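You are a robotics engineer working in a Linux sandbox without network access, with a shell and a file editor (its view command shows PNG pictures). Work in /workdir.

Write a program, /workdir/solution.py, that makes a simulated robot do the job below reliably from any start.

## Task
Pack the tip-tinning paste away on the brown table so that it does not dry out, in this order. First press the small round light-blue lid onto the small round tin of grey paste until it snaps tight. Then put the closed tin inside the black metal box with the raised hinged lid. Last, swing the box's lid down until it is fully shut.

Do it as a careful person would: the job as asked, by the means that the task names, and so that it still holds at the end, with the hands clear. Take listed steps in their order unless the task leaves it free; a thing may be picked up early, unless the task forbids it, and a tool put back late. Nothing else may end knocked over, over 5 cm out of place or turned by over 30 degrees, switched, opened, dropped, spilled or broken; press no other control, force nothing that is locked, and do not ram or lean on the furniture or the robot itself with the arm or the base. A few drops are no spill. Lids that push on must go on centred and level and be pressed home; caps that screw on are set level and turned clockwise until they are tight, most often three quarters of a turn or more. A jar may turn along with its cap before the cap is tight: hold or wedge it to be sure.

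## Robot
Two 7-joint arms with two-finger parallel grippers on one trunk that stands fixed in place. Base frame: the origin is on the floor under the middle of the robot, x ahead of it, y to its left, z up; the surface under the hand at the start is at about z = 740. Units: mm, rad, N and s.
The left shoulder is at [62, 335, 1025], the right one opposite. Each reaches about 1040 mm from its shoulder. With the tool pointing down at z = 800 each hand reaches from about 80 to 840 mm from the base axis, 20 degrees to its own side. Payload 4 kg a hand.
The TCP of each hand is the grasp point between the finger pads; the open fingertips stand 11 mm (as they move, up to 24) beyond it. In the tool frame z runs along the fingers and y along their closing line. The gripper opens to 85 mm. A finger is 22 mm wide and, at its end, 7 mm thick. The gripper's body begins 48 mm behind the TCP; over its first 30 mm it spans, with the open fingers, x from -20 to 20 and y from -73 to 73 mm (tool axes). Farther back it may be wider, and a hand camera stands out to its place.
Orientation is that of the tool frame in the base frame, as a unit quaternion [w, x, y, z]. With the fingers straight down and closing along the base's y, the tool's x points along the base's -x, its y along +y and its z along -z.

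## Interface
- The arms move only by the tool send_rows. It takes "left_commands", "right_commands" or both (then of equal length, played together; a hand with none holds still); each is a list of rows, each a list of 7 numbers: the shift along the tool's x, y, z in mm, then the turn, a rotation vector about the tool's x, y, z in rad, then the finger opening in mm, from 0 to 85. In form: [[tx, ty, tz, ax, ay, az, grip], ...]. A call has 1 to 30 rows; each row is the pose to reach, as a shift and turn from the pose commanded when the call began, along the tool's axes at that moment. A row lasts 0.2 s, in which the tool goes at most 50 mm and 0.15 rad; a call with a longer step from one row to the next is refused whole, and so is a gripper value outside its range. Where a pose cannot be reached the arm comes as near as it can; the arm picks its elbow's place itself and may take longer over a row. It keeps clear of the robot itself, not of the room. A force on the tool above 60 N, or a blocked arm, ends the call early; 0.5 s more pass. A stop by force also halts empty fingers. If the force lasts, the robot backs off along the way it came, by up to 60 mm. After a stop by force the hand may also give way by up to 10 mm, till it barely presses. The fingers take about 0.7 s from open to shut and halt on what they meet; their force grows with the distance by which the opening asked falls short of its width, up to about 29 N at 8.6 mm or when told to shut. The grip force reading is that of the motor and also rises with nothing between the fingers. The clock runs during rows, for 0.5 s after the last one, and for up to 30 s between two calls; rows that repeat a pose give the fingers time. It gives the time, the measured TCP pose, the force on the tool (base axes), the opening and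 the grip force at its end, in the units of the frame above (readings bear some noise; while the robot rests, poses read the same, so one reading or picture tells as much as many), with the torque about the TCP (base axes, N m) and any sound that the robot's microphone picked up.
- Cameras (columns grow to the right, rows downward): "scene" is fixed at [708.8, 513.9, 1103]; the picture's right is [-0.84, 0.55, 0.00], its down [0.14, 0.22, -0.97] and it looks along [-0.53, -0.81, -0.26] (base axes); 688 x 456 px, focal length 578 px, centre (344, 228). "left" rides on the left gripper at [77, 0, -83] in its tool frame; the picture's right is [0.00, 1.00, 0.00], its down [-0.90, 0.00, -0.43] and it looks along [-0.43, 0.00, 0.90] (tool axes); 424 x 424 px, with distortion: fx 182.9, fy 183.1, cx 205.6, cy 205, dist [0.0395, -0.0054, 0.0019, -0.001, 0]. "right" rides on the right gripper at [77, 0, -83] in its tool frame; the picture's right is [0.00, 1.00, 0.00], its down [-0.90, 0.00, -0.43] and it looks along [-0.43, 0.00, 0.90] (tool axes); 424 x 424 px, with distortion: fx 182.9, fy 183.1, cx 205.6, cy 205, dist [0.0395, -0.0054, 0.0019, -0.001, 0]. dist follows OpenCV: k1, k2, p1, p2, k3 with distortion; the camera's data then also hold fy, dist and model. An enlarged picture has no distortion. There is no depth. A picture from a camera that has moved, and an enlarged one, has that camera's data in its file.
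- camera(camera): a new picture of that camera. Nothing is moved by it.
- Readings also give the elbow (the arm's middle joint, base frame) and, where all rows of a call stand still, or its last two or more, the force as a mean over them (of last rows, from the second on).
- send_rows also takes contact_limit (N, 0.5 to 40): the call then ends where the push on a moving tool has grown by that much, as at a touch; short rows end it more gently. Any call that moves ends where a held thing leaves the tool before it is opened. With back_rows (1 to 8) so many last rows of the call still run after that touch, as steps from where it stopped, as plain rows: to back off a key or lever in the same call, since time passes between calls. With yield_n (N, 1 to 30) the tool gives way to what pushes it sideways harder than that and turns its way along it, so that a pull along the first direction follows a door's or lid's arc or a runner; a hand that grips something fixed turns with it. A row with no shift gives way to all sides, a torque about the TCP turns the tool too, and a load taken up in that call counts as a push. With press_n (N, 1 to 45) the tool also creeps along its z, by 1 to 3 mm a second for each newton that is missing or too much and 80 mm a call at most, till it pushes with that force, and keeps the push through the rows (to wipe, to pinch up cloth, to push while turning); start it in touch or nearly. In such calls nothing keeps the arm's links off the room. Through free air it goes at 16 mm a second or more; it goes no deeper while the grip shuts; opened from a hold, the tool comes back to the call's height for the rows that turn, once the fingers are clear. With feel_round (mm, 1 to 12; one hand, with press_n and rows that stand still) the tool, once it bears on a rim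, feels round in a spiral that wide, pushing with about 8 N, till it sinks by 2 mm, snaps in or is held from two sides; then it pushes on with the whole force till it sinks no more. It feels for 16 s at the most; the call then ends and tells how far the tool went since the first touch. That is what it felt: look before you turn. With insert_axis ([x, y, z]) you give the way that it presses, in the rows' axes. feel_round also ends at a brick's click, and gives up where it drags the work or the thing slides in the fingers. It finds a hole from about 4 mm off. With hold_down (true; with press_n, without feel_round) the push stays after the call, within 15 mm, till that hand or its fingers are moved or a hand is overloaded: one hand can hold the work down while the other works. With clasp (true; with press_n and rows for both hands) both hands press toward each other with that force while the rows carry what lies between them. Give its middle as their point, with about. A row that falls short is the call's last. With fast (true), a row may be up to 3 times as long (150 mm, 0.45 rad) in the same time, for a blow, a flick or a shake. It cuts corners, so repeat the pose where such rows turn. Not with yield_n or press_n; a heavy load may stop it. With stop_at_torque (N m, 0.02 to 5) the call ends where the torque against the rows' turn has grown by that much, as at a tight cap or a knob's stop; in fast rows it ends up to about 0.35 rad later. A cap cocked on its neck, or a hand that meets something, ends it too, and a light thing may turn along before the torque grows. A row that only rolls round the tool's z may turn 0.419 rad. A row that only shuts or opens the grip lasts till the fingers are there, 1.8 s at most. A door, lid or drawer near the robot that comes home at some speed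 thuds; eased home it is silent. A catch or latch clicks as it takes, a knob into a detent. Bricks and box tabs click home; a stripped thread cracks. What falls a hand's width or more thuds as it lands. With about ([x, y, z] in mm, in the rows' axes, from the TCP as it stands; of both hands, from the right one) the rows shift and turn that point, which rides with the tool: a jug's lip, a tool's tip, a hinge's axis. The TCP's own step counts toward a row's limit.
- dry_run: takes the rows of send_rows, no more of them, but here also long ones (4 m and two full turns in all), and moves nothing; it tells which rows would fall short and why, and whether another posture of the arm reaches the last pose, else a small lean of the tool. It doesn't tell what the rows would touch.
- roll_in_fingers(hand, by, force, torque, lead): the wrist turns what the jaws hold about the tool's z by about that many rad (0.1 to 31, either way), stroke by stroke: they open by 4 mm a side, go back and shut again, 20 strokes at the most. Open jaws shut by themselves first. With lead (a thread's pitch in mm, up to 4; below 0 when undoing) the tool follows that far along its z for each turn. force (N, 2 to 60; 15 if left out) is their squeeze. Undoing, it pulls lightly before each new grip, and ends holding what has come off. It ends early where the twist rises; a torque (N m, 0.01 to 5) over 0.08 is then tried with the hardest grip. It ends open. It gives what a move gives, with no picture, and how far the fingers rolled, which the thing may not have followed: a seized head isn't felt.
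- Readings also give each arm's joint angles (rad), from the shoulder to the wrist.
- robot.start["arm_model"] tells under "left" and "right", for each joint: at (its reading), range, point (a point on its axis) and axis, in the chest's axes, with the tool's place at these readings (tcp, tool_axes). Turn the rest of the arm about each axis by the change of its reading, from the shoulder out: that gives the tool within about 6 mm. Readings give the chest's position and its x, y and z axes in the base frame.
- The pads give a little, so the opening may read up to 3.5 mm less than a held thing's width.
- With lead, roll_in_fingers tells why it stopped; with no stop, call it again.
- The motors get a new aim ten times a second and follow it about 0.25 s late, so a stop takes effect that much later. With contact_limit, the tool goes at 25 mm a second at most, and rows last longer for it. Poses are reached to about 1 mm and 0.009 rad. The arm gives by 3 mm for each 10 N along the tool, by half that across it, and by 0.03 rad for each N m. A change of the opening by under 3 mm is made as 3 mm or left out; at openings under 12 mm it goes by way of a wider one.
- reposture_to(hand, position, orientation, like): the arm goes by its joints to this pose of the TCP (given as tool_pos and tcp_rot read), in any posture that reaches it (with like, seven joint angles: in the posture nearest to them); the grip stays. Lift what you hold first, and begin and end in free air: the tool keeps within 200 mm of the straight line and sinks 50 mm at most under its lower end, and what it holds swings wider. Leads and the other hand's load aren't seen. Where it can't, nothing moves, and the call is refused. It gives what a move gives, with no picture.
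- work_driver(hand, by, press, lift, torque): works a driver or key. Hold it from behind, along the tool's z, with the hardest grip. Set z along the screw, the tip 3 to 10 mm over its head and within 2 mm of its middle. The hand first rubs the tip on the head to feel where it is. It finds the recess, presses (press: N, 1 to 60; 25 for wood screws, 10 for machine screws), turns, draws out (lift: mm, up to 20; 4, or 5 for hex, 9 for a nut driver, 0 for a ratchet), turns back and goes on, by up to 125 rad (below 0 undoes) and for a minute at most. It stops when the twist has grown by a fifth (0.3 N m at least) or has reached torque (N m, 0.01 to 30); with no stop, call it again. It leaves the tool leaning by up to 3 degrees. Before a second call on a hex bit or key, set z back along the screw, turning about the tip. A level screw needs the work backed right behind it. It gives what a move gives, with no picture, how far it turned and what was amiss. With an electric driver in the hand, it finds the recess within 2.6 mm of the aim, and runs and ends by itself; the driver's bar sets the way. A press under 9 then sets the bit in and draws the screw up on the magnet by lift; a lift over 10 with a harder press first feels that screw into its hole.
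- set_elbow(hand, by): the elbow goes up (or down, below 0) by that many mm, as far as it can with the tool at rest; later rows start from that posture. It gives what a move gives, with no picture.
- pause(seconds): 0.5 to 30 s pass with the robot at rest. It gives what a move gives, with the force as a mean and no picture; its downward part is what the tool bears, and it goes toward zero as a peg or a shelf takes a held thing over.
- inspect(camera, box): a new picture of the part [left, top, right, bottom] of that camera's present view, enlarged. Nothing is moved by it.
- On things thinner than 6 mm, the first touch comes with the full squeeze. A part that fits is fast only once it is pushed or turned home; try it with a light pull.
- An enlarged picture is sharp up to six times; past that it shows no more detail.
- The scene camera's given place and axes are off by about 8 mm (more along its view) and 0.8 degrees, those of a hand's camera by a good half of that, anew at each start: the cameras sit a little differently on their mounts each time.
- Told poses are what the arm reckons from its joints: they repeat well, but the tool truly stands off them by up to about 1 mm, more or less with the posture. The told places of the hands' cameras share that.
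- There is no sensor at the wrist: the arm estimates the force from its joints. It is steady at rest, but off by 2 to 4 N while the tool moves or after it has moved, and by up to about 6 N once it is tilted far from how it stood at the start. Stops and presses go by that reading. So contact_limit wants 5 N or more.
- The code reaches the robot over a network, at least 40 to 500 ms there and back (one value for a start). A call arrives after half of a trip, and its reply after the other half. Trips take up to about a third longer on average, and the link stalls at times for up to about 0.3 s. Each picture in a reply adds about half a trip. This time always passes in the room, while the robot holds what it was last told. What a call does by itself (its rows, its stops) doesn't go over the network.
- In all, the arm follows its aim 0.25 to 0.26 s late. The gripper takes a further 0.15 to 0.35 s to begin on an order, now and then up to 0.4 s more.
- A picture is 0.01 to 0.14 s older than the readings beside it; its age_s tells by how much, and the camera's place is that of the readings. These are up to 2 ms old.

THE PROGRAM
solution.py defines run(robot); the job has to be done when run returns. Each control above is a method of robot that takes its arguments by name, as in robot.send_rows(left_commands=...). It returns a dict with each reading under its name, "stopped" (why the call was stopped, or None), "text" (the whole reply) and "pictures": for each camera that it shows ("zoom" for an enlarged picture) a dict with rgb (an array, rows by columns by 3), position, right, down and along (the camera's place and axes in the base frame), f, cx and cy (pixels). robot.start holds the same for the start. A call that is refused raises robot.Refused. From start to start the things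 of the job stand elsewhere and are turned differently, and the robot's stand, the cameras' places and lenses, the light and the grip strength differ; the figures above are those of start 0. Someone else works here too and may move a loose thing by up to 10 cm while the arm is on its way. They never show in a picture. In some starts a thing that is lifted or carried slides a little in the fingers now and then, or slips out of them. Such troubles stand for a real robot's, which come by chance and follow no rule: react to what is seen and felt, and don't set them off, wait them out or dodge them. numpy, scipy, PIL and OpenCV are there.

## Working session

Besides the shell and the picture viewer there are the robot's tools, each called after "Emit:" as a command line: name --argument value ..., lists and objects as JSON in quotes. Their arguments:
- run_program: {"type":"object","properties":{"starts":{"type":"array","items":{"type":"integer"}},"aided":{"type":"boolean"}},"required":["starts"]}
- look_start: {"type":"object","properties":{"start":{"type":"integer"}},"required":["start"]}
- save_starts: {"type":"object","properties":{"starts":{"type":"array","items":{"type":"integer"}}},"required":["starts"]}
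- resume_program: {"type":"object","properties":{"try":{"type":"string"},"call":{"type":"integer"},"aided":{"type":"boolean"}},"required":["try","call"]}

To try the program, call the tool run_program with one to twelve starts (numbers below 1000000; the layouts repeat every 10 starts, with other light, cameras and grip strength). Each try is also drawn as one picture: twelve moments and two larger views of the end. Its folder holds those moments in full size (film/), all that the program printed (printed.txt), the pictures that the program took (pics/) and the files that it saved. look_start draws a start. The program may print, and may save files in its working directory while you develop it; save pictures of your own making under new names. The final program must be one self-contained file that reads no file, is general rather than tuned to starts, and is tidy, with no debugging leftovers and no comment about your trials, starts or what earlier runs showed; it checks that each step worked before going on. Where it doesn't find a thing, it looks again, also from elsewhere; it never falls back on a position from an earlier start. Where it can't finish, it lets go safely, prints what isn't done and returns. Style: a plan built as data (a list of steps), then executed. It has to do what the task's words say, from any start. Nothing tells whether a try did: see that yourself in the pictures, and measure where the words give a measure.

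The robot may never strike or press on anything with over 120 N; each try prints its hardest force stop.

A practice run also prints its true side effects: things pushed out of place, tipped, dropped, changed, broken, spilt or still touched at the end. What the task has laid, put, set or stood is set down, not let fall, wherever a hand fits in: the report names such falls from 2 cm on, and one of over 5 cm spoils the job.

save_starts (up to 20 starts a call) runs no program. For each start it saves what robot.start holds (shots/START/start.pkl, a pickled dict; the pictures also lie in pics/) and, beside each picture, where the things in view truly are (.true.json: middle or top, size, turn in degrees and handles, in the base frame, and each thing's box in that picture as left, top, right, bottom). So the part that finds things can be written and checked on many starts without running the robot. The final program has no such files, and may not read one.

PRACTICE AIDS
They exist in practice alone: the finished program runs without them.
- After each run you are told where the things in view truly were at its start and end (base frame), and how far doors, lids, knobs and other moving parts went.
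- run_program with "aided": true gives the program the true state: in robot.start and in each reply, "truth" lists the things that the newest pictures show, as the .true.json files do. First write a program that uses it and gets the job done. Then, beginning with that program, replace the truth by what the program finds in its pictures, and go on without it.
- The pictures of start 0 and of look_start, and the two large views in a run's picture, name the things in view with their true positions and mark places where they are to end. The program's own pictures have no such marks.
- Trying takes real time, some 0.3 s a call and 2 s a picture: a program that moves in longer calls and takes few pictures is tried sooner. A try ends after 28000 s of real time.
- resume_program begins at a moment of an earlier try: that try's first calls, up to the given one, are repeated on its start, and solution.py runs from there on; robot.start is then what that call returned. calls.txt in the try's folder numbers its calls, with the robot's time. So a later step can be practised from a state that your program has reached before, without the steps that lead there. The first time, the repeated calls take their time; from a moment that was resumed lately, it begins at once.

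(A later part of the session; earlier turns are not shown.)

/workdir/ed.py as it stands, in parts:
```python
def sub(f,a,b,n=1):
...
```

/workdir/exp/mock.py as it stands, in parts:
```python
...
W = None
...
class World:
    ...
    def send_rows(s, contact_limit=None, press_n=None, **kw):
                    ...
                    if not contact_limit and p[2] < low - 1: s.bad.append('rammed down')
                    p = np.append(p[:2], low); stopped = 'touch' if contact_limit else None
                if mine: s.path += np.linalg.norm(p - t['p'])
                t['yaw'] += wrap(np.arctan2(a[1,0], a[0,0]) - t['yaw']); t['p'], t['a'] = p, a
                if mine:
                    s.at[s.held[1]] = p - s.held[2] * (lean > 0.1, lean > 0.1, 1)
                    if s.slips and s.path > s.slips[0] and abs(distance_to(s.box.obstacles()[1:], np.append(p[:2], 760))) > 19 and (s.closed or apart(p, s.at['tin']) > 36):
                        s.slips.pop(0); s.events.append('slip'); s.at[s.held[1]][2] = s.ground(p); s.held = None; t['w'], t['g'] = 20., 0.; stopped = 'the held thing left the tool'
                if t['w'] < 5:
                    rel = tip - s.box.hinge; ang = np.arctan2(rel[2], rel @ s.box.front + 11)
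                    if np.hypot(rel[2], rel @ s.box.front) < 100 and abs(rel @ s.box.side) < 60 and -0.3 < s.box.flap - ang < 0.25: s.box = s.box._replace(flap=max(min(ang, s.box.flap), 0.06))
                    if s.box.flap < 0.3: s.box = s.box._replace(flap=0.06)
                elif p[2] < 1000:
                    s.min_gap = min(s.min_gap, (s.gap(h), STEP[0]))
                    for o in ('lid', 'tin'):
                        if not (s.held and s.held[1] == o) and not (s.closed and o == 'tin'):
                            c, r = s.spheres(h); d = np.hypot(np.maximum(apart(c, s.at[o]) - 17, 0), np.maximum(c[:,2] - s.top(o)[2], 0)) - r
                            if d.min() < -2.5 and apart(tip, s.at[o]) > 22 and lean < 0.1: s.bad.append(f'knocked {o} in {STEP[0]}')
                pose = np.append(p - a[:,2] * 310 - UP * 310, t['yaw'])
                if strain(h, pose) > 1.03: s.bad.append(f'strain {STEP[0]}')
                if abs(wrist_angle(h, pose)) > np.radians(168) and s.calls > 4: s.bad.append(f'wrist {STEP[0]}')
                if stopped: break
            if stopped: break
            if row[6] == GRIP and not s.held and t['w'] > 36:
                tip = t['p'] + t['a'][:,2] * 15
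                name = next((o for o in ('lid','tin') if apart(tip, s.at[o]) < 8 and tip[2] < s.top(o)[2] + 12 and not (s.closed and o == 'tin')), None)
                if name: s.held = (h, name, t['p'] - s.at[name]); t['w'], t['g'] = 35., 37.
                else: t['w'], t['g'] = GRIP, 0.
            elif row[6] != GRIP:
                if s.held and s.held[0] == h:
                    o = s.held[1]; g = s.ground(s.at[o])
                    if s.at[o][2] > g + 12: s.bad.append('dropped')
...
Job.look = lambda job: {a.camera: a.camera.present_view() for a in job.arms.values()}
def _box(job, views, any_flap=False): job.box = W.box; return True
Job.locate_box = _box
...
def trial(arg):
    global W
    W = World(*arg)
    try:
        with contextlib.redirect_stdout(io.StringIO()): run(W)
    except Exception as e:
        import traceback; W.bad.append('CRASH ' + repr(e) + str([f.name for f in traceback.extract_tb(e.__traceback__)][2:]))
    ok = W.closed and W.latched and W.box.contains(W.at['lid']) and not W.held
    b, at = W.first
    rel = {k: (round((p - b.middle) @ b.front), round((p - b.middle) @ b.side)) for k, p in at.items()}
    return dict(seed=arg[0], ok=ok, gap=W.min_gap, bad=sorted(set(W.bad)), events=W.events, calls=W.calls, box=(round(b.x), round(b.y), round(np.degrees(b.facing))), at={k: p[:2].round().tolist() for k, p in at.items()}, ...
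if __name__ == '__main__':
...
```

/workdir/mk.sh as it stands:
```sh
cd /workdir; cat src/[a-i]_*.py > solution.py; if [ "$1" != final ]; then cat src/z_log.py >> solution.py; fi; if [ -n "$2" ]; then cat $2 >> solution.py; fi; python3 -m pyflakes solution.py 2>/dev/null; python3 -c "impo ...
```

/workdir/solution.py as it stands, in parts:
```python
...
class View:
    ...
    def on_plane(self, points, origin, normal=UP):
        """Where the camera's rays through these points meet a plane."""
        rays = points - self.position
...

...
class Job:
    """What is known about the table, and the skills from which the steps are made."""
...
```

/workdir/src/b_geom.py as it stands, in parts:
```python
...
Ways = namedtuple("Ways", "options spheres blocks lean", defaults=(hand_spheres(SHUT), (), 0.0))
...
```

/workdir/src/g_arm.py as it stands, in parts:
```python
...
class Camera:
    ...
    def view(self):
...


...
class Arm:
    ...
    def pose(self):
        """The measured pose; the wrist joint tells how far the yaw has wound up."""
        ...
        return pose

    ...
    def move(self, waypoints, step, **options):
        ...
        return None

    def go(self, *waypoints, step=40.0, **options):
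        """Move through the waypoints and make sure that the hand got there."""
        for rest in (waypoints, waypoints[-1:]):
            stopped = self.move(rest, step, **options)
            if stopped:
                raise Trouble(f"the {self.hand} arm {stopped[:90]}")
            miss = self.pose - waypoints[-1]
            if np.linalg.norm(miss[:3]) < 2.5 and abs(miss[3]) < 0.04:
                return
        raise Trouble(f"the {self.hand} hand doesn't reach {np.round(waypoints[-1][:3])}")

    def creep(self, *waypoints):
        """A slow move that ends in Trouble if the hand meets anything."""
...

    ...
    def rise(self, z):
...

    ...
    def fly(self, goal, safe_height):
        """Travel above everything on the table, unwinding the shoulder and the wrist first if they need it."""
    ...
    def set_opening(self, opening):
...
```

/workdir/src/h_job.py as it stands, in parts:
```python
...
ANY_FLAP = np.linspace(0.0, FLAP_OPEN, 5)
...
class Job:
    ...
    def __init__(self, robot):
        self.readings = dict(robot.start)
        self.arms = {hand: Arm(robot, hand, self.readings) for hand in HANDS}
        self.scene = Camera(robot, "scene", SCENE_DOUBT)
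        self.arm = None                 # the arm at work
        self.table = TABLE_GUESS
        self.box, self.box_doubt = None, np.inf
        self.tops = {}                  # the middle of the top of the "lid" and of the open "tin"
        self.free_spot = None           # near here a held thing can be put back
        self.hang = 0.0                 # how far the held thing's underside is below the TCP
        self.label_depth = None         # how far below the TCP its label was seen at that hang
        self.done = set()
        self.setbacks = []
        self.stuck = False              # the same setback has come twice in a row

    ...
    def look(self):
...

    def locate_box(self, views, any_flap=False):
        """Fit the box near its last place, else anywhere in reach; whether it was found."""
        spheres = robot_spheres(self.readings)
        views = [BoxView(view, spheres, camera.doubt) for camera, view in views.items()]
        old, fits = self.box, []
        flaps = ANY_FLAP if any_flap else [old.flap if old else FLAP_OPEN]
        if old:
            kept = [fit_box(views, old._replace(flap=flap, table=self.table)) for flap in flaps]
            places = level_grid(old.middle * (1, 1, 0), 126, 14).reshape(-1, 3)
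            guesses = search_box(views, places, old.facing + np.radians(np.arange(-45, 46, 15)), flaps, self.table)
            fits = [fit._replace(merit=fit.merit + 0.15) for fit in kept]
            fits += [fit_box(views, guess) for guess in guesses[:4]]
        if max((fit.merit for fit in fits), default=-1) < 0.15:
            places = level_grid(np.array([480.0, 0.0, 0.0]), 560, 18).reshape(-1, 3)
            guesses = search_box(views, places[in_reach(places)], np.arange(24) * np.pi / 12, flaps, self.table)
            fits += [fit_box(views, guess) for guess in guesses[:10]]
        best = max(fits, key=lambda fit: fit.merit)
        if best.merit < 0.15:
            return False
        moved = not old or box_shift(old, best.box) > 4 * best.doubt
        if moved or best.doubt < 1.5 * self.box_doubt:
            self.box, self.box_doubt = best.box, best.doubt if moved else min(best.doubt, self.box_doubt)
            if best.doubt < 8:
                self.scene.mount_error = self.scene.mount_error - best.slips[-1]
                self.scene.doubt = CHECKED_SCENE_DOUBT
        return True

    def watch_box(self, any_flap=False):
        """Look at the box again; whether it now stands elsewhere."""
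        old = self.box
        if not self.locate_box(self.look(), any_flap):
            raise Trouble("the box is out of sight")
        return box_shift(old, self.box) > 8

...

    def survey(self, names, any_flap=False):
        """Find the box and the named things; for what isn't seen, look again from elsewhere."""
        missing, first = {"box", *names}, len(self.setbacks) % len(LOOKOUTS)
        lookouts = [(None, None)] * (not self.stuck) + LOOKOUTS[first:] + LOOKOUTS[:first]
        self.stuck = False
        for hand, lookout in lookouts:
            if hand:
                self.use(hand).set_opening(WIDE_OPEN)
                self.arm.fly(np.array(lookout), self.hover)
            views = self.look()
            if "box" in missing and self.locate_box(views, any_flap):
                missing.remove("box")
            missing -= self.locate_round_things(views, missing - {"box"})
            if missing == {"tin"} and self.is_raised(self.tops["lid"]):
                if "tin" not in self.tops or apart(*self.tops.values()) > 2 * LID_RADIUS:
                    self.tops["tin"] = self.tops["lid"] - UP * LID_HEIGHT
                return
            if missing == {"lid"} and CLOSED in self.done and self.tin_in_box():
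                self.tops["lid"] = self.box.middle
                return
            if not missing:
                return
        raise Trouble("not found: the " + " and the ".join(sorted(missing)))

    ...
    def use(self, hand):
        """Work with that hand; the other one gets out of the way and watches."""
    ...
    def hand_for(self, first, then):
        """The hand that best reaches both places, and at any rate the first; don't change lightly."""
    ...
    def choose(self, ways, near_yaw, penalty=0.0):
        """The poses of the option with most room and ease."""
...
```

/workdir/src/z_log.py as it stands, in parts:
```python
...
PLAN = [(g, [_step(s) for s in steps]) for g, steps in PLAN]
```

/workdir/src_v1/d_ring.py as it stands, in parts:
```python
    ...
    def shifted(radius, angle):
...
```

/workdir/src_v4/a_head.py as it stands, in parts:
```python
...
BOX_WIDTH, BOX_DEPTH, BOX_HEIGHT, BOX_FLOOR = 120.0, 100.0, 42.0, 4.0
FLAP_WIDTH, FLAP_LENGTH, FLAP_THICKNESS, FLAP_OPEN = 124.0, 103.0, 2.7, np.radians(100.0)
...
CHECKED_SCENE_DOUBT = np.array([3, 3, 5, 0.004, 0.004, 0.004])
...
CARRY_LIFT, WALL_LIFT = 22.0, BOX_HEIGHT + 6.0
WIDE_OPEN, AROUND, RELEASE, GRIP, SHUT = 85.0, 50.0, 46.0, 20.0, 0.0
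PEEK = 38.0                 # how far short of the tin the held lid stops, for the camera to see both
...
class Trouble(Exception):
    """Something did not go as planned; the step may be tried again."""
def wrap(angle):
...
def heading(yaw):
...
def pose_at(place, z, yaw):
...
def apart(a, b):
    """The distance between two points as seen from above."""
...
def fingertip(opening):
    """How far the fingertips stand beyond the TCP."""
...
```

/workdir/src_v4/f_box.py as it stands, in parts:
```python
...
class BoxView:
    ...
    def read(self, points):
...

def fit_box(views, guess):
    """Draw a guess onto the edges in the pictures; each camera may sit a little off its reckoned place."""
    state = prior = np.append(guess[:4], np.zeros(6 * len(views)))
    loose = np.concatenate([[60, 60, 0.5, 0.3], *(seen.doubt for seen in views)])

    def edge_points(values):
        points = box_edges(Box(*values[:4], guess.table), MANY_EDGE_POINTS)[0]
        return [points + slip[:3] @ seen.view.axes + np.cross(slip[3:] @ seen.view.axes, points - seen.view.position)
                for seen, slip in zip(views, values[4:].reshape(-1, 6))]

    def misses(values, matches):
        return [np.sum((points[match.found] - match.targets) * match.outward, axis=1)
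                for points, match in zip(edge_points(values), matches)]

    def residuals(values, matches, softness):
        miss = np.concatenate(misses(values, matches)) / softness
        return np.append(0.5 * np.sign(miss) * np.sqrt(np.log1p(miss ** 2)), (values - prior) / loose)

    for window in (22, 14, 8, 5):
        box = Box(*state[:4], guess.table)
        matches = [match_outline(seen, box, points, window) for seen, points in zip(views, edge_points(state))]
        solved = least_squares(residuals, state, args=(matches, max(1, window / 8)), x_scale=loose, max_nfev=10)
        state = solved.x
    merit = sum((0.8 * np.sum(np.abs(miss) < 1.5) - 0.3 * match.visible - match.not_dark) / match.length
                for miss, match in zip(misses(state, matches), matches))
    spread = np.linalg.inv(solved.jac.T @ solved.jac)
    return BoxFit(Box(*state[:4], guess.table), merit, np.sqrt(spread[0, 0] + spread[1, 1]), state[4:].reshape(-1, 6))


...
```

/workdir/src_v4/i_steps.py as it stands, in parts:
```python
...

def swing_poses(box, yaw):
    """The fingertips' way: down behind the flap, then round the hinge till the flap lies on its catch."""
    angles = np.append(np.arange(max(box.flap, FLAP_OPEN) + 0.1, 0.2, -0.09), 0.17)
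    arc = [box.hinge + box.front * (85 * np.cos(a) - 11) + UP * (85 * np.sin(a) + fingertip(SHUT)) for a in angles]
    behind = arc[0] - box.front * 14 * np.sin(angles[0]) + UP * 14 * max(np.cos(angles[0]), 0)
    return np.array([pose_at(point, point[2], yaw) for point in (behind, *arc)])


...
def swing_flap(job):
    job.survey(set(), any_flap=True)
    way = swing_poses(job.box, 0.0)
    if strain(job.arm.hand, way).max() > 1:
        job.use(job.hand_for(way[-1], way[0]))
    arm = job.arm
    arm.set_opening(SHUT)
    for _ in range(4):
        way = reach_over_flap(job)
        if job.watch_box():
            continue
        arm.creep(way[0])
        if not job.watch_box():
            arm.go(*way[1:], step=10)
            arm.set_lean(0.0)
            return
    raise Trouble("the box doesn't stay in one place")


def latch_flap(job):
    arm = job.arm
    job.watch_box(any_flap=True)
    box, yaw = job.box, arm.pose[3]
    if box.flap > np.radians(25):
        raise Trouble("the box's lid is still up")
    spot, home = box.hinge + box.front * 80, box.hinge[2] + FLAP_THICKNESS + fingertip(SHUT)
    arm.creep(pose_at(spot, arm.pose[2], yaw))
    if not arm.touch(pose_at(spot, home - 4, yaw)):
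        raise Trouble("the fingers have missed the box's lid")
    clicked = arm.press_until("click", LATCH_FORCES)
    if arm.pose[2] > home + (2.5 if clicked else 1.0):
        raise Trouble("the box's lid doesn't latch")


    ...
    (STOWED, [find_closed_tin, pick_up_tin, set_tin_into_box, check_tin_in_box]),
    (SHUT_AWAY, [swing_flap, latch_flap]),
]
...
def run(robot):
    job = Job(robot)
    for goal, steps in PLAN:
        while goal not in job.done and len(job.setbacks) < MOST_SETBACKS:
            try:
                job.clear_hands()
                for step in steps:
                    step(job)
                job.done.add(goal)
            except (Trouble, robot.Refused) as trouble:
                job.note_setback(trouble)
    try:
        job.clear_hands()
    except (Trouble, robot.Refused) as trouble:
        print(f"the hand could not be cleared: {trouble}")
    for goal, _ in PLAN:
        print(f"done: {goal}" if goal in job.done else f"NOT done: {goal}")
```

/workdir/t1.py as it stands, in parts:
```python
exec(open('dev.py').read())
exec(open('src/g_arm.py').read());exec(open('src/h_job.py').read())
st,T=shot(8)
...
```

```bash
cd /workdir && python3 - <<'E'
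from ed import sub
sub('f_box.py', '''def fit_box(views, guess):
''', '''def fit_box(views, guess, flap_doubt):
''')
sub('f_box.py', '''[[60, 60, 0.5, 0.3], *(seen''', '''[[60, 60, 0.5, flap_doubt], *(seen''')
sub('h_job.py', '''        self.box, self.box_doubt = None, np.inf
''', '''        self.box, self.box_doubt = None, np.inf
        self.first_box = None           # where the box was first seen
        self.box_draws = 0              # how often a hand has set out to draw it back there
        self.flap_touched = False
''')
sub('h_job.py', '''    def locate_box(self, views, any_flap=False):''', '''    def locate_box(self, views):''')
sub('h_job.py', '''        flaps = ANY_FLAP if any_flap else [old.flap if old else FLAP_OPEN]
''', '''        flaps = ANY_FLAP if self.flap_touched else [old.flap if old else FLAP_OPEN]
        flap_doubt = 0.05 if old and not self.flap_touched else 0.3
''')
sub('h_job.py', '''fit_box(views, old._replace(flap=flap, table=self.table))''', '''fit_box(views, old._replace(flap=flap, table=self.table), flap_doubt)''')
sub('h_job.py', '''fit_box(views, guess) for''', '''fit_box(views, guess, flap_doubt) for''', 2)
sub('h_job.py', '''                self.scene.doubt = CHECKED_SCENE_DOUBT
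        return True

    def watch_box(self, any_flap=False):''', '''                self.scene.doubt = CHECKED_SCENE_DOUBT
        self.first_box = self.first_box or self.box
        return True

    def watch_box(self):''')
sub('h_job.py', '''self.locate_box(self.look(), any_flap)''', '''self.locate_box(self.look())''')
sub('h_job.py', '''    def survey(self, names, any_flap=False):''', '''    def survey(self, names):''')
sub('h_job.py', '''self.locate_box(views, any_flap)''', '''self.locate_box(views)''')
sub('a_head.py', '''WIDE_OPEN, AROUND, RELEASE, GRIP, SHUT = 85.0, 50.0, 46.0, 20.0, 0.0''', '''WIDE_OPEN, AROUND, RELEASE, ASTRIDE, GRIP, SHUT = 85.0, 50.0, 46.0, 30.0, 20.0, 0.0''')
sub('i_steps.py', '''def swing_poses(box, yaw):''', '''def find_box(job):
    job.survey(set())


def ways_to_draw_box(job):
    """Ways to take the box by its front wall and to draw it half way back to its first place."""
    box, first = job.box, job.first_box
    turn = wrap(first.facing - box.facing) / 2
    wall = box.middle + box.front * (BOX_DEPTH / 2 - 1)
    goal = (box.middle + first.middle) / 2 + heading(box.facing + turn) * (BOX_DEPTH / 2 - 1)
    low = job.table + BOX_HEIGHT - 15 + fingertip(SHUT)
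    return Ways(np.array([[pose_at(wall, job.hover, yaw), pose_at(wall, low, yaw), pose_at(goal, low, yaw + turn)]
                          for yaw in box.facing + np.pi * np.arange(-3.5, 4)]))


def draw_box_back(job):
    """A box that someone has moved far is to end within 5 cm both of its first place and of its new one."""
    offset = apart(job.box.middle, job.first_box.middle)
    if not 55 < offset < 130 or job.flap_touched or job.box_draws == 2:
        return
    job.box_draws += 1
    ways = ways_to_draw_box(job)
    arm = job.use(job.hand_for(*ways.options[0, 1:]))
    arm.fly(job.choose(ways, arm.pose[3])[0], job.hover)
    arm.set_opening(ASTRIDE)
    job.watch_box()
    above, wall, goal = job.choose(ways_to_draw_box(job), arm.pose[3])
    arm.creep(above, wall)
    try:
        arm.set_opening(SHUT)
        arm.move([goal], 10.0, contact_limit=15)
    finally:
        arm.set_opening(ASTRIDE)
    arm.rise(job.hover)
    job.watch_box()
    if apart(job.box.middle, job.first_box.middle) > offset / 2 + 12:
        raise Trouble("the box hasn't followed the hand")


def swing_poses(box, yaw):''')
sub('i_steps.py', '''    job.survey(set(), any_flap=True)
''', '')
sub('i_steps.py', '''            arm.go(*way[1:], step=10)
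''', '''            job.flap_touched = True
            arm.go(*way[1:], step=10)
''')
sub('i_steps.py', '''job.watch_box(any_flap=True)''', '''job.watch_box()''')
sub('i_steps.py', '''[swing_flap, latch_flap]''', '''[find_box, draw_box_back, swing_flap, latch_flap]''')
s=open('exp/mock.py').read()
s=s.replace("def _box(job, views, any_flap=False): job.box = W.box; return True","def _box(job, views): job.box = W.box; job.first_box = job.first_box or job.box; return True")
s=s.replace("""                if t['w'] < 5:
                    rel =""","""                if getattr(s, 'drag', None):
                    f = s.drag[0] + t['yaw']; m = p - heading(f) * 49; old = s.box
                    s.box = s.box._replace(x=m[0], y=m[1], facing=f); s.at['lid'] = s.at['lid'] + s.box.middle - old.middle
                elif t['w'] < 5:
                    rel =""")
s=s.replace("""            if row[6] == GRIP and not s.held""","""            if row[6] == SHUT and t['w'] == ASTRIDE and t['p'][2] < 800 and apart(t['p'], s.box.middle + s.box.front * 49) < 3: s.drag = (s.box.facing - t['yaw'],); s.events.append('drag')
            if row[6] != SHUT: s.drag = None
            if row[6] == GRIP and not s.held""")
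s=s.replace("    b, at = W.first\n","    b, at = W.first\n    if apart(b.middle, W.box.middle) > 55: W.bad.append('box off')\n")
open('exp/mock.py','w').write(s)
E
grep -n "any_flap" src/*.py exp/*.py; sh mk.sh && python3 exp/mock.py 0 300 0 20
```

```text
exp/only_flap.py:3:    job.survey(set(), any_flap=True)
1546 solution.py
ok 300 of 300 clean 299
[('slip', 86), ('moved box', 77), ('drag', 42), ('set_tin_into_box: the right arm the held thing left the to', 30), ('bring_lid_to_tin: the left arm the held thing left the too', 28), ('set_tin_into_box: the left arm the held thing left the too', 26), ('draw lid', 23), ('moved lid', 19), ('set_tin_into_box: the other arm has to take over', 14), ('moved tin', 14), ('draw tin', 13), ('bring_lid_to_tin: the right arm the held thing left the to', 12), ('pick_up_lid: the lid is not where it was', 10), ('pick_up_tin: the lid is not where it was', 7), ("pick_up_lid: the lid doesn't show from three sides", 3), ('bring_lid_to_tin: the tin is not where it was', 3), ('set_tin_into_box: the hand has lost its hold', 2), ('make_room_at_tin: the tin is not where it was', 2), ('pick_up_lid: the hand has no room there', 1), ('bring_lid_to_tin: the hand has no room there', 1)]
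[]
31 True -16.1 set_tin_into_box [] (385, 100, 118) {'lid': [480.0, 150.0], 'tin': [472.0, -160.0]} {'lid': (0, -107), 'tin': (-271, 44)} [('moved box', 1), ('drag', 1)]
```

```bash
cd /workdir && cat > exp/fake_first.py <<'E'

def _fake(job):
    if getattr(job, "faked", 0): return
    job.faked = 1
    rng = np.random.default_rng(int(job.readings["t"] * 10))
    while True:
        d = 88 * heading(rng.uniform(0, 7)); b = job.box
        if 380 < b.x + d[0] / 2 < 525: break
    job.first_box = b._replace(x=b.x + d[0], y=b.y + d[1], facing=b.facing + rng.uniform(-0.35, 0.35))
    print("wanted shift", np.round(d[:2] / 2), "turn", round(np.degrees(job.first_box.facing - b.facing) / 2))
PLAN[2][1].insert(1, _fake)
E
sh mk.sh dev exp/fake_first.py
```

```text
1557 solution.py
```

Emit:
run_program --starts '[210,211,212,214,215,216]'

```text
start 210: the program ran to its end; ended at 203 s after 145 calls; force stops 0; side effects: none; picture: runs/037_start210/film.png
truly, at the start (base frame, mm): tip tinner tin middle [404.0, 49.0, 745.0], turned -148.0 degrees; stencil tin middle [481.0, -155.0, 761.0], turned -68.0 degrees; stencil tin lid middle [537.0, -132.0, 831.0], turned to 100.0 degrees (shut 0.0, open 110.0); tip tinner lid middle [480.0, 50.0, 743.0], turned -90.0 degrees; phone mainboard middle [635.0, -416.0, 746.0], turned -89.0 degrees; board tray middle [665.0, -415.0, 747.0], turned -88.0 degrees; phone mainboard middle [700.0, -414.0, 746.0], turned -86.0 degrees; cotton swab middle [688.0, 180.0, 742.0], turned -138.0 degrees; microfibre cloth middle [703.0, -202.0, 743.0], its own corners [[605.0, -109.0, 743.0], [609.0, -295.0, 743.0], [795.0, -292.0, 743.0], [791.0, -106.0, 743.0]], 100% lying open; cotton swab middle [726.0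, 118.0, 742.0], turned -96.0 degrees; cross precision screwdriver middle [771.0, -10.0, 746.0], turned -6.0 degrees; cleaner lid middle [759.0, -690.0, 856.0], turned to -0.0 degrees (shut 0.0, open 105.0); flat precision screwdriver middle [756.0, -56.0, 746.0], turned 14.0 degrees; cotton swab middle [761.0, 150.0, 742.0], turned -66.0 degrees
truly, at the end (base frame, mm): stencil tin middle [452.0, -187.0, 761.0], turned -72.0 degrees; stencil tin lid middle [452.0, -187.0, 783.0], turned to -0.0 degrees (shut 0.0, open 110.0); tip tinner lid middle [457.0, -187.0, 754.0], turned -140.0 degrees; microfibre cloth middle [703.0, -202.0, 743.0], its own corners [[605.0, -109.0, 743.0], [609.0, -295.0, 743.0], [795.0, -292.0, 743.0], [791.0, -106.0, 743.0]], 100% lying open; phone mainboard middle [635.0, -416.0, 746.0], turned -89.0 degrees; board tray middle [665.0, -415.0, 747.0], turned -88.0 degrees; flat precision screwdriver middle [756.0, -56.0, 746.0], turned 14.0 degrees; phone mainboard middle [700.0, -414.0, 746.0], turned -86.0 degrees; cross precision screwdriver middle [771.0, -10.0, 746.0], turned -6.0 degrees
truly, parts that move: stencil tin lid turns from 0 (shut) to 110 (open) degrees: 100 at the start, -0 to 100.2 on the way, -0 at the end; cleaner lid turns from 0 (shut) to 105 (open) degrees: -0 at the start, -0 to -0 on the way, -0 at the end
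wanted shift [-30. -32.] turn -4
done: the lid pressed onto the tin
done: the closed tin put into the box
done: the box shut

start 211: the program ran to its end; ended at 171 s after 165 calls; force stops 0; side effects: none; picture: runs/037_start211/film.png
truly, at the start (base frame, mm): tip tinner tin middle [413.0, -179.0, 745.0], turned 61.0 degrees; stencil tin middle [460.0, -21.0, 761.0], turned -132.0 degrees; stencil tin lid middle [505.0, -61.0, 831.0], turned to 100.0 degrees (shut 0.0, open 110.0); tip tinner lid middle [480.0, 100.0, 743.0], turned -90.0 degrees; phone mainboard middle [635.0, -366.0, 746.0], turned -89.0 degrees; board tray middle [665.0, -365.0, 747.0], turned -88.0 degrees; cotton swab middle [688.0, 229.0, 742.0], turned -138.0 degrees; phone mainboard middle [700.0, -364.0, 746.0], turned -86.0 degrees; cotton swab middle [726.0, 168.0, 742.0], turned -96.0 degrees; microfibre cloth middle [703.0, -152.0, 743.0], its own corners [[605.0, -59.0, 743.0], [609.0, -245.0, 743.0], [795.0, -242.0, 743.0], [791.0, -57.0, 743.0]], 100% lying open; cross precision screwdriver middle [771.0, 40.0, 746.0], turned -6.0 degrees; flat precision screwdriver middle [756.0, -6.0, 746.0], turned 14.0 degrees
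truly, at the end (base frame, mm): stencil tin middle [501.0, -4.0, 761.0], turned -135.0 degrees; stencil tin lid middle [501.0, -4.0, 783.0], turned to -0.0 degrees (shut 0.0, open 110.0); tip tinner lid middle [505.0, 1.0, 754.0], turned -89.0 degrees; flat precision screwdriver middle [756.0, -6.0, 746.0], turned 14.0 degrees; cross precision screwdriver middle [771.0, 40.0, 746.0], turned -6.0 degrees; microfibre cloth middle [703.0, -152.0, 743.0], its own corners [[605.0, -59.0, 743.0], [609.0, -245.0, 743.0], [795.0, -242.0, 743.0], [791.0, -57.0, 743.0]], 100% lying open; cotton swab middle [726.0, 168.0, 742.0], turned -96.0 degrees; cotton swab middle [688.0, 229.0, 742.0], turned -138.0 degrees; cotton swab middle [762.0, 200.0, 742.0], turned -66.0 degrees; toothbrush middle [830.0, 200.0, 748.0], turned -82.0 degrees
truly, parts that move: stencil tin lid turns from 0 (shut) to 110 (open) degrees: 100 at the start, -0 to 100.1 on the way, -0 at the end
wanted shift [41. 16.] turn -3
done: the lid pressed onto the tin
done: the closed tin put into the box
done: the box shut

start 212: the program ran to its end; ended at 199 s after 143 calls; force stops 0; side effects: none; picture: runs/037_start212/film.png
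truly, at the start (base frame, mm): tip tinner tin middle [341.0, 73.0, 745.0], turned -79.0 degrees; stencil tin middle [373.0, -258.0, 761.0], turned 138.0 degrees; stencil tin lid middle [332.0, -303.0, 831.0], turned to 100.0 degrees (shut 0.0, open 110.0); tip tinner lid middle [480.0, 100.0, 743.0], turned -90.0 degrees
truly, at the end (base frame, mm): stencil tin middle [418.0, -256.0, 761.0], turned 147.0 degrees; stencil tin lid middle [418.0, -256.0, 783.0], turned to -0.0 degrees (shut 0.0, open 110.0); tip tinner lid middle [418.0, -259.0, 754.0], turned -81.0 degrees; phone mainboard middle [635.0, -366.0, 746.0], turned -89.0 degrees; board tray middle [665.0, -365.0, 747.0], turned -88.0 degrees; microfibre cloth middle [703.0, -152.0, 743.0], its own corners [[605.0, -59.0, 743.0], [609.0, -245.0, 743.0], [795.0, -242.0, 743.0], [791.0, -57.0, 743.0]], 100% lying open; phone mainboard middle [700.0, -364.0, 746.0], turned -86.0 degrees
truly, parts that move: stencil tin lid turns from 0 (shut) to 110 (open) degrees: 100 at the start, -0 to 100.1 on the way, -0 at the end
wanted shift [44.  2.] turn 10
done: the lid pressed onto the tin
done: the closed tin put into the box
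done: the box shut

start 214: the program ran to its end; ended at 207 s after 167 calls; force stops 0; side effects: none; picture: runs/037_start214/film.png
truly, at the start (base frame, mm): tip tinner tin middle [527.0, 0.0, 745.0], turned -115.0 degrees; stencil tin middle [512.0, -300.0, 761.0], turned -138.0 degrees; stencil tin lid middle [553.0, -345.0, 831.0], turned to 100.0 degrees (shut 0.0, open 110.0); higher capacity phone battery middle [688.0, 520.0, 742.0], turned -121.0 degrees; cleaner lid middle [809.0, -590.0, 856.0], turned to -0.0 degrees (shut 0.0, open 105.0); cleaner start button middle [742.0, -651.0, 780.0], slid to -0.0 (shut 0.0, open 2.0); phone mainboard middle [685.0, -316.0, 746.0], turned -89.0 degrees; ultrasonic cleaner middle [810.0, -590.0, 796.0], turned -90.0 degrees; board tray middle [715.0, -315.0, 747.0], turned -88.0 degrees; phone mainboard middle [750.0, -314.0, 746.0], turned -86.0 degrees; lower capacity phone battery middle [800.0, 540.0, 742.0], turned -86.0 degrees; flask carton middle [859.0, 714.0, 1023.0], turned -9.0 degrees; mobile phone middle [810.0, 420.0, 746.0], turned -78.0 degrees; cotton swab middle [738.0, 279.0, 742.0], turned -138.0 degrees
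truly, at the end (base frame, mm): stencil tin middle [489.0, -338.0, 761.0], turned -133.0 degrees; stencil tin lid middle [488.0, -338.0, 783.0], turned to -0.0 degrees (shut 0.0, open 110.0); tip tinner lid middle [494.0, -341.0, 754.0], turned -85.0 degrees; phone mainboard middle [685.0, -316.0, 746.0], turned -89.0 degrees; board tray middle [715.0, -315.0, 747.0], turned -88.0 degrees; phone mainboard middle [750.0, -314.0, 746.0], turned -86.0 degrees; microfibre cloth middle [753.0, -102.0, 743.0], its own corners [[655.0, -9.0, 743.0], [659.0, -195.0, 743.0], [845.0, -192.0, 743.0], [841.0, -7.0, 743.0]], 100% lying open; cleaner lid middle [809.0, -590.0, 856.0], turned to -0.0 degrees (shut 0.0, open 105.0)
truly, parts that move: stencil tin lid turns from 0 (shut) to 110 (open) degrees: 100 at the start, -0 to 100.1 on the way, -0 at the end; cleaner lid turns from 0 (shut) to 105 (open) degrees: -0 at the start, -0 to -0 on the way, -0 at the end; cleaner start button slides from 0 (shut) to 2 (open) mm: -0 at the start, -0 to -0 on the way, -0 at the end
wanted shift [-23. -37.] turn 5
done: the lid pressed onto the tin
done: the closed tin put into the box
done: the box shut

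start 215: the program ran to its end; ended at 191 s after 139 calls; force stops 0; side effects: none; picture: runs/037_start215/film.png
truly, at the start (base frame, mm): tip tinner tin middle [483.0, -93.0, 745.0], turned 175.0 degrees; stencil tin middle [393.0, -284.0, 761.0], turned 154.0 degrees; stencil tin lid middle [366.0, -338.0, 831.0], turned to 100.0 degrees (shut 0.0, open 110.0); tip tinner lid middle [480.0, 50.0, 743.0], turned -90.0 degrees; phone mainboard middle [635.0, -416.0, 746.0], turned -89.0 degrees; board tray middle [665.0, -415.0, 747.0], turned -88.0 degrees; flat precision screwdriver middle [756.0, -56.0, 746.0], turned 14.0 degrees; cross precision screwdriver middle [771.0, -10.0, 746.0], turned -6.0 degrees; phone mainboard middle [700.0, -414.0, 746.0], turned -86.0 degrees; cotton swab middle [726.0, 118.0, 742.0], turned -96.0 degrees; microfibre cloth middle [703.0, -202.0, 743.0], its own corners [[605.0, -109.0, 743.0], [609.0, -295.0, 743.0], [795.0, -292.0, 743.0], [791.0, -107.0, 743.0]], 100% lying open; cotton swab middle [688.0, 179.0, 742.0], turned -138.0 degrees; cotton swab middle [762.0, 150.0, 742.0], turned -66.0 degrees
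truly, at the end (base frame, mm): stencil tin middle [436.0, -275.0, 761.0], turned 160.0 degrees; stencil tin lid middle [436.0, -274.0, 783.0], turned to -0.0 degrees (shut 0.0, open 110.0); tip tinner lid middle [432.0, -280.0, 754.0], turned -83.0 degrees; phone mainboard middle [635.0, -416.0, 746.0], turned -89.0 degrees; microfibre cloth middle [703.0, -202.0, 743.0], its own corners [[605.0, -109.0, 743.0], [609.0, -295.0, 743.0], [795.0, -292.0, 743.0], [791.0, -107.0, 743.0]], 100% lying open; board tray middle [665.0, -415.0, 747.0], turned -88.0 degrees; phone mainboard middle [700.0, -414.0, 746.0], turned -86.0 degrees; flat precision screwdriver middle [756.0, -56.0, 746.0], turned 14.0 degrees
truly, parts that move: stencil tin lid turns from 0 (shut) to 110 (open) degrees: 100 at the start, -0 to 100.1 on the way, -0 at the end
wanted shift [43.  9.] turn 7
done: the lid pressed onto the tin
done: the closed tin put into the box
done: the box shut

start 216: the program ran to its end; ended at 239 s after 182 calls; force stops 0; side effects: none; picture: runs/037_start216/film.png
truly, at the start (base frame, mm): tip tinner tin middle [335.0, -66.0, 745.0], turned -53.0 degrees; stencil tin middle [379.0, -241.0, 761.0], turned -125.0 degrees; stencil tin lid middle [428.0, -276.0, 831.0], turned to 100.0 degrees (shut 0.0, open 110.0); phone mainboard middle [635.0, -416.0, 746.0], turned -89.0 degrees; tip tinner lid middle [480.0, 50.0, 743.0], turned -90.0 degrees; board tray middle [665.0, -415.0, 747.0], turned -88.0 degrees; cotton swab middle [726.0, 118.0, 742.0], turned -96.0 degrees; cross precision screwdriver middle [771.0, -10.0, 746.0], turned -6.0 degrees; cotton swab middle [688.0, 179.0, 742.0], turned -138.0 degrees; flat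 precision screwdriver middle [756.0, -56.0, 746.0], turned 14.0 degrees; phone mainboard middle [700.0, -414.0, 746.0], turned -86.0 degrees; cotton swab middle [762.0, 150.0, 742.0], turned -66.0 degrees; toothbrush middle [830.0, 150.0, 748.0], turned -82.0 degrees; cleaner lid middle [759.0, -690.0, 856.0], turned to -0.0 degrees (shut 0.0, open 105.0); microfibre cloth middle [703.0, -202.0, 743.0], its own corners [[605.0, -109.0, 743.0], [609.0, -295.0, 743.0], [795.0, -292.0, 743.0], [791.0, -107.0, 743.0]], 100% lying open; ultrasonic cleaner middle [760.0, -690.0, 796.0], turned -90.0 degrees
truly, at the end (base frame, mm): stencil tin middle [383.0, -284.0, 761.0], turned -133.0 degrees; stencil tin lid middle [382.0, -283.0, 783.0], turned to -0.0 degrees (shut 0.0, open 110.0); tip tinner lid middle [385.0, -286.0, 754.0], turned -149.0 degrees; phone mainboard middle [635.0, -416.0, 746.0], turned -89.0 degrees; board tray middle [665.0, -415.0, 747.0], turned -88.0 degrees; microfibre cloth middle [703.0, -202.0, 743.0], its own corners [[605.0, -109.0, 743.0], [609.0, -295.0, 743.0], [795.0, -292.0, 743.0], [791.0, -107.0, 743.0]], 100% lying open; phone mainboard middle [700.0, -414.0, 746.0], turned -86.0 degrees
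truly, parts that move: stencil tin lid turns from 0 (shut) to 110 (open) degrees: 100 at the start, -0 to 100.1 on the way, -0 at the end; cleaner lid turns from 0 (shut) to 105 (open) degrees: -0 at the start, -0 to -0 on the way, -0 at the end
setback: the left arm stopped in row 10 (left hand): the held thing left the tool; the commanded pose is now the
wanted shift [  3. -44.] turn -8
done: the lid pressed onto the tin
done: the closed tin put into the box
done: the box shut
```

```bash
cd /workdir && cat mk.sh; sh mk.sh final; awk 'length>120{print FILENAME": "FNR": "length}' solution.py; python3 -m pyflakes solution.py 2>&1 | head; python3 - <<'E'
import ast,re,collections
src=open('solution.py').read(); t=ast.parse(src)
names=set()
for n in ast.walk(t):
    if isinstance(n,(ast.FunctionDef,ast.ClassDef)): names.add(n.name)
    elif isinstance(n,ast.Name) and isinstance(n.ctx,ast.Store): names.add(n.id)
    elif isinstance(n,ast.Attribute) and isinstance(n.ctx,ast.Store): names.add(n.attr)
    elif isinstance(n,ast.arg): names.add(n.arg)
    elif isinstance(n,ast.alias): names.add((n.asname or n.name))
print([n for n in names if len(re.findall(r'\b'+re.escape(n)+r'\b',src))<2])
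for f in ast.walk(t):
    if isinstance(f,ast.FunctionDef):
        st={n.id for n in ast.walk(f) if isinstance(n,ast.Name) and isinstance(n.ctx,ast.Store)}|{a.arg for a in f.args.args}
        ld={n.id for n in ast.walk(f) if isinstance(n,ast.Name) and isinstance(n.ctx,ast.Load)}
        if st-ld-{'_','self'}: print(f.name,st-ld-{'_'})
print(re.findall(r'open\(|import os|truth|trial|start \d',src))
E
cat src/c_view.py src/d_ring.py src/e_spots.py
```

```text
cd /workdir; cat src/[a-i]_*.py > solution.py; if [ "$1" != final ]; then cat src/z_log.py >> solution.py; fi; if [ -n "$2" ]; then cat $2 >> solution.py; fi; python3 -m pyflakes solution.py 2>/dev/null; python3 -c "import ast;ast.parse(open('solution.py').read())"; wc -l solution.py
1499 solution.py
solution.py: 385: 121
python3.13: No module named pyflakes
['run']
[]


# ---------------------------------------------------------------- pictures

class View:
    """A picture with its camera. The mount error is a shift and a turn in the camera's own axes."""

    def __init__(self, picture, mount_error=np.zeros(6)):
        self.picture = picture
        self.colours = np.log(np.asarray(picture["rgb"], np.float32) + 8)
        self.told_position = np.array(picture["position"], float)
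        self.told_axes = np.array([picture["right"], picture["down"], picture["along"]], float)
        self.position = self.told_position + mount_error[:3] @ self.told_axes
        self.axes = Rotation.from_rotvec(mount_error[3:]).as_matrix().T @ self.told_axes
        self.size = np.array(self.colours.shape[1::-1])

    def project(self, points):
        """Pixels of points; those that the lens doesn't reach land far outside the picture."""
        picture = self.picture
        local = (points - self.position) @ self.axes.T
        depth = np.maximum(local[..., 2], 1e-3)
        x, y = np.clip(local[..., 0] / depth, -1.8, 1.8), np.clip(local[..., 1] / depth, -1.8, 1.8)
        k1, k2, p1, p2, k3 = picture.get("dist", np.zeros(5))
        r2 = x * x + y * y
        radial = 1 + r2 * (k1 + r2 * (k2 + r2 * k3))
        u = x * radial + 2 * p1 * x * y + p2 * (r2 + 2 * x * x)
        v = y * radial + p1 * (r2 + 2 * y * y) + 2 * p2 * x * y
        return np.stack([picture["cx"] + picture["f"] * u, picture["cy"] + picture.get("fy", picture["f"]) * v], -1)

    def shows(self, pixels, border=0):
        return ((pixels >= border) & (pixels <= self.size - 1 - border)).all(axis=-1)

    def sample(self, image, points):
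        """The image's values at a two-dimensional array of points."""
        pixels = self.project(points).astype(np.float32)
        return cv2.remap(image, pixels, None, cv2.INTER_LINEAR, borderMode=cv2.BORDER_REPLICATE)

    def on_plane(self, points, origin, normal=UP):
        """Where the camera's rays through these points meet a plane."""
        rays = points - self.position
        return self.position + rays * ((origin - self.position) @ normal / (rays @ normal))[..., None]

    def pixel_size(self, point):
        return (point - self.position) @ self.axes[2] / self.picture["f"]


def level_grid(middle, half, step):
    offsets = np.arange(-round(half / step), round(half / step) + 1) * step
    x, y = np.meshgrid(offsets, offsets)
    return middle + np.stack([x, y, np.zeros_like(x)], axis=-1)


def blur(image, sigma):
    return cv2.GaussianBlur(image, (0, 0), sigma)


# ---------------------------------------------------------------- round things

# A ring on top of a thing: its radius, the mix of log colours that shows it best, the distance at
# which it is compared with both sides, how it stands out, and by how much at the least.
Ring = namedtuple("Ring", "radius mix gap contrast faint")
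LABEL_EDGE = Ring(13.5, (1.0, 0.0, -0.5), 0.5, lambda inner, on, outer: outer - inner, 0.05)
GLARE_EDGE = Ring(16.6, (0.0, 0.0, 1.0), 0.7, lambda inner, on, outer: inner - outer, 0.25)
TIN_RIM = Ring(15.1, (0.0, 0.3, 0.7), 0.9, lambda inner, on, outer: on - np.maximum(inner, outer), 0.04)

# Tilts, as turns about x and y, from which the search for a ring starts.
LEVEL = [(0.0, 0.0)]
TILTS = [(0.16 * a, 0.16 * b) for a, b in product(range(-3, 4), repeat=2) if a * a + b * b <= 10]

# The middle of a thing's top, its upward normal, the ring that was fitted and the share of it that was seen.
Sighting = namedtuple("Sighting", "top normal ring seen view")


def ring_image(view, ring, near):
    return blur(view.colours @ np.float32(ring.mix), max(0.5, 0.18 / view.pixel_size(near)))


def tilt_frame(tilt):
    return Rotation.from_rotvec([*tilt, 0]).as_matrix()


def flatter_twins(tilts, to_camera):
    """A ring looks the same at two tilts, mirrored in the line of sight; keep those nearer to level."""
    sight = to_camera / np.linalg.norm(to_camera)
    normals = [tilt_frame(tilt)[:, 2] for tilt in tilts]
    return [tilt for tilt, normal in zip(tilts, normals) if normal[2] >= normal @ sight * sight[2] - 1e-9]


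def search_ring(view, image, ring, guess, reach, rise, tilts):
    """The middle and tilt of the best ring within reach of the guess, and up to rise above or below it."""
    step, coarse = 0.25, 2 if len(tilts) == 1 else 3
    count = coarse * int(reach / step / coarse)
    spread = min(rise / (view.position[2] - guess[2]) + 0.01, 0.14)
    patch = view.sample(image, level_grid(guess, reach + 2 * ring.radius, step))
    shifted = sliding_window_view(patch, (2 * count + 1,) * 2)[..., ::coarse, ::coarse]
    gaps = np.array([-1, 0, 1]) * max(ring.gap * coarse / 2, 1.5 * view.pixel_size(guess))
    radii = ring.radius * (1 + np.linspace(-spread, spread, 3 + int(2 * spread * ring.radius / (0.18 * coarse))))
    best = (-np.inf,)
    for tilt, radius in product(flatter_twins(tilts, view.position - guess), radii):
        points = guess + (radius + gaps)[:, None, None] * circle(40) @ tilt_frame(tilt).T
        cells = np.clip(np.round((view.on_plane(points, guess) - guess) / step) + len(shifted) // 2, 0, len(shifted) - 1)
        sides = shifted[cells[..., 1].astype(int), cells[..., 0].astype(int)]
        votes = np.tanh(ring.contrast(*sides) / (3 * ring.faint)).sum(axis=0)
        best = max(best, (votes.max(), radius, *np.unravel_index(votes.argmax(), votes.shape), *tilt))
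    _, radius, row, column, *tilt = best
    found = guess + np.array([coarse * column - count, coarse * row - count, 0]) * step
    return np.append(view.position + (found - view.position) * ring.radius / radius, tilt)


def fit_ring(view, ring, guess, reach, rise, tilts=None):
    """Find a ring near the guess: level, or free to tilt from one of the tilts on. Its size tells its distance."""
    image = ring_image(view, ring, guess)
    gap = max(ring.gap, 1.5 * view.pixel_size(guess))
    state = search_ring(view, image, ring, guess, reach, rise, tilts or LEVEL)
    tight = max(0.12, 0.5 * view.pixel_size(guess))

    def misses(values, points):
        on_plane = view.on_plane(points, values[:3], tilt_frame(values[3:])[:, 2])
        return np.linalg.norm(on_plane - values[:3], axis=1) - ring.radius

    def residuals(values, points):
        loose = [(values[2] - guess[2]) / rise, *(values[3:] / (1.0 if tilts else 1e-3))]
        return np.append(misses(values, points) / tight, loose)

    for window in (1.6, 0.9, 0.6) if tilts else (1.0, 0.6):
        outward = circle(360) @ tilt_frame(state[3:]).T
        radii = ring.radius + np.arange(-window, window + 0.01, 0.04)
        sides = [view.sample(image, state[:3] + outward[:, None] * (radii + k * gap)[:, None]) for k in (-1, 0, 1)]
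        response = ring.contrast(*(side.reshape(72, 5, -1).mean(axis=1) for side in sides))
        peak = response.max(axis=1)
        crest = np.maximum(response - 0.7 * peak[:, None], 0) + 1e-9
        points = state[:3] + outward[2::5] * (crest @ radii / crest.sum(axis=1))[:, None]
        points = points[(peak > ring.faint) & view.shows(view.project(points), 3)]
        state = least_squares(residuals, state, args=(points,), loss="cauchy", x_scale=[1, 1, 1, 0.05, 0.05]).x
    seen = np.sum(np.abs(misses(state, points)) < 2 * tight) / 72 if abs(state[2] - guess[2]) < 2 * rise else 0.0
    return Sighting(state[:3], tilt_frame(state[3:])[:, 2], ring, seen, view)


def top_colour(sighting):
    """The log colour within the ring."""
    points = sighting.top + np.linspace(2, 12, 11)[:, None, None] * circle(36)
    return np.median(sighting.view.sample(sighting.view.colours, points), axis=(0, 1))


def sight_tin(view, guess, reach, rise):
    rim = fit_ring(view, TIN_RIM, guess, reach, rise)
    return rim if rim.seen >= 0.68 else None


def sight_lid(view, guess, reach, rise):
    """The lid by its label, level or tilted; where glare whitens the label, by its outline."""
    level = fit_ring(view, LABEL_EDGE, guess, reach, rise)
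    if level.seen >= 0.85:
        return level
    edge = fit_ring(view, GLARE_EDGE, guess, reach, rise)
    label_within = level.seen >= 0.45 and np.linalg.norm(level.top - edge.top) < 4
    if edge.seen >= 0.85 and (label_within or top_colour(edge).min() > np.log(190)):
        return edge
    tilted = fit_ring(view, LABEL_EDGE, guess, reach, rise, TILTS)
    return tilted if tilted.seen >= 0.78 else None


SIGHT = {"lid": sight_lid, "tin": sight_tin}


def identify(view, guess):
    """Whether the spot is the open tin or the lid, as (name, sighting); else (None, None)."""
    tin = sight_tin(view, guess, 12, 28)
    if tin:
        red, _, blue = top_colour(tin)
        if blue - red < 0.35 and red < np.log(215):
            return "tin", tin
    lid = sight_lid(view, guess, 12, 28)
    if lid:
        red, _, blue = top_colour(lid)
        if 2 * blue - red > np.log(190):
            return "lid", lid
    return None, None


def round_spots(view, table):
    """Places in reach where a small round patch is bluer than its calm surroundings, as (score, place)."""
    step = 2.0
    grid = level_grid(np.array([480.0, 0.0, table + 8]), 560, step)[:, 120:-120]
    blueness = view.sample(view.colours, grid) @ np.float32([-1.0, 0.0, 1.0])
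    offsets = level_grid(np.zeros(3), 30, step)
    radius = np.linalg.norm(offsets, axis=-1)
    sector = np.round(np.arctan2(offsets[..., 1], offsets[..., 0]) / (np.pi / 4)) % 8

    def means(mask):
        return cv2.filter2D(blueness, -1, np.float32(mask / mask.sum()))

    inside = np.sort([means((radius < 13) & (sector // 2 == k)) for k in range(4)], axis=0)
    around = np.sort([means((radius > 21) & (radius < 29) & (sector == k)) for k in range(8)], axis=0)
    clutter = around[6] - around[0] + 0.5 * (inside[3] - inside[0])
    score = (inside[:2].mean(axis=0) - around[5]) / (0.08 + clutter)
    score *= view.shows(view.project(grid), 1) & in_reach(grid)
    peaks = (score == ndimage.maximum_filter(score, 15)) & (score > 0.2)
    return list(zip(score[peaks], grid[peaks]))
```

```bash
cd /workdir && python3 - <<'E'
from ed import sub
sub('d_ring.py', '''        cells = np.clip(np.round((view.on_plane(points, guess) - guess) / step) + len(shifted) // 2, 0, len(shifted) - 1)
        sides = shifted[cells[..., 1].astype(int), cells[..., 0].astype(int)]
''', '''        cells = np.round((view.on_plane(points, guess) - guess) / step) + len(shifted) // 2
        cells = np.clip(cells, 0, len(shifted) - 1).astype(int)
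        sides = shifted[cells[..., 1], cells[..., 0]]
''')
sub('g_arm.py', '''{stopped[:90]}''', '''{stopped.split(';')[0]}''')
sub('i_steps.py', '''    job = Job(robot)
    for goal, steps in PLAN:''', '''    job = Job(robot)
    mishaps = (Trouble, robot.Refused, ValueError)      # a fit to a poor picture may end in a ValueError
    for goal, steps in PLAN:''')
sub('i_steps.py', '''except (Trouble, robot.Refused) as trouble:''', '''except mishaps as trouble:''', 2)
E
sh mk.sh final; awk 'length>120{print FILENAME": "FNR": "length}' solution.py; tail -n 32 solution.py; python3 exp/mock.py 300 420 1 10; cp solution.py final_v1.py; md5sum solution.py
```

```text
1501 solution.py
    clicked = arm.press_until("click", LATCH_FORCES)
    if arm.pose[2] > home + (2.5 if clicked else 1.0):
        raise Trouble("the box's lid doesn't latch")


# Each stage is a goal and the steps that lead to it. After a setback the stage begins again.
PLAN = [
    (CLOSED, [find_lid_and_tin, make_room_at_tin, pick_up_lid, bring_lid_to_tin, seat_lid, snap_lid, level_lid]),
    (STOWED, [find_closed_tin, pick_up_tin, set_tin_into_box, check_tin_in_box]),
    (SHUT_AWAY, [find_box, draw_box_back, swing_flap, latch_flap]),
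]
MOST_SETBACKS = 20


def run(robot):
    job = Job(robot)
    mishaps = (Trouble, robot.Refused, ValueError)      # a fit to a poor picture may end in a ValueError
    for goal, steps in PLAN:
        while goal not in job.done and len(job.setbacks) < MOST_SETBACKS:
            try:
                job.clear_hands()
                for step in steps:
                    step(job)
                job.done.add(goal)
            except mishaps as trouble:
                job.note_setback(trouble)
    try:
        job.clear_hands()
    except mishaps as trouble:
        print(f"the hand could not be cleared: {trouble}")
    for goal, _ in PLAN:
        print(f"done: {goal}" if goal in job.done else f"NOT done: {goal}")
ok 120 of 120 clean 120
[('slip', 32), ('moved box', 29), ('drag', 18), ('moved lid', 14), ('set_tin_into_box: the right arm the held thing left the to', 13), ('set_tin_into_box: the other arm has to take over', 7), ('bring_lid_to_tin: the left arm the held thing left the too', 7), ('draw lid', 7), ('set_tin_into_box: the left arm the held thing left the too', 7), ('moved tin', 6), ('pick_up_tin: the lid is not where it was', 6), ('draw tin', 5), ('pick_up_lid: the lid is not where it was', 5), ('bring_lid_to_tin: the right arm the held thing left the to', 5), ('bring_lid_to_tin: the tin is not where it was', 2), ("pick_up_tin: the lid doesn't show from three sides", 2), ('set_tin_into_box: the hand has no room there', 1), ('set_tin_into_box: the hand has lost its hold', 1), ("pick_up_lid: the lid doesn't show from three sides", 1)]
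[]
5d433993887c9391009bb1d3cce2eb75  solution.py
```

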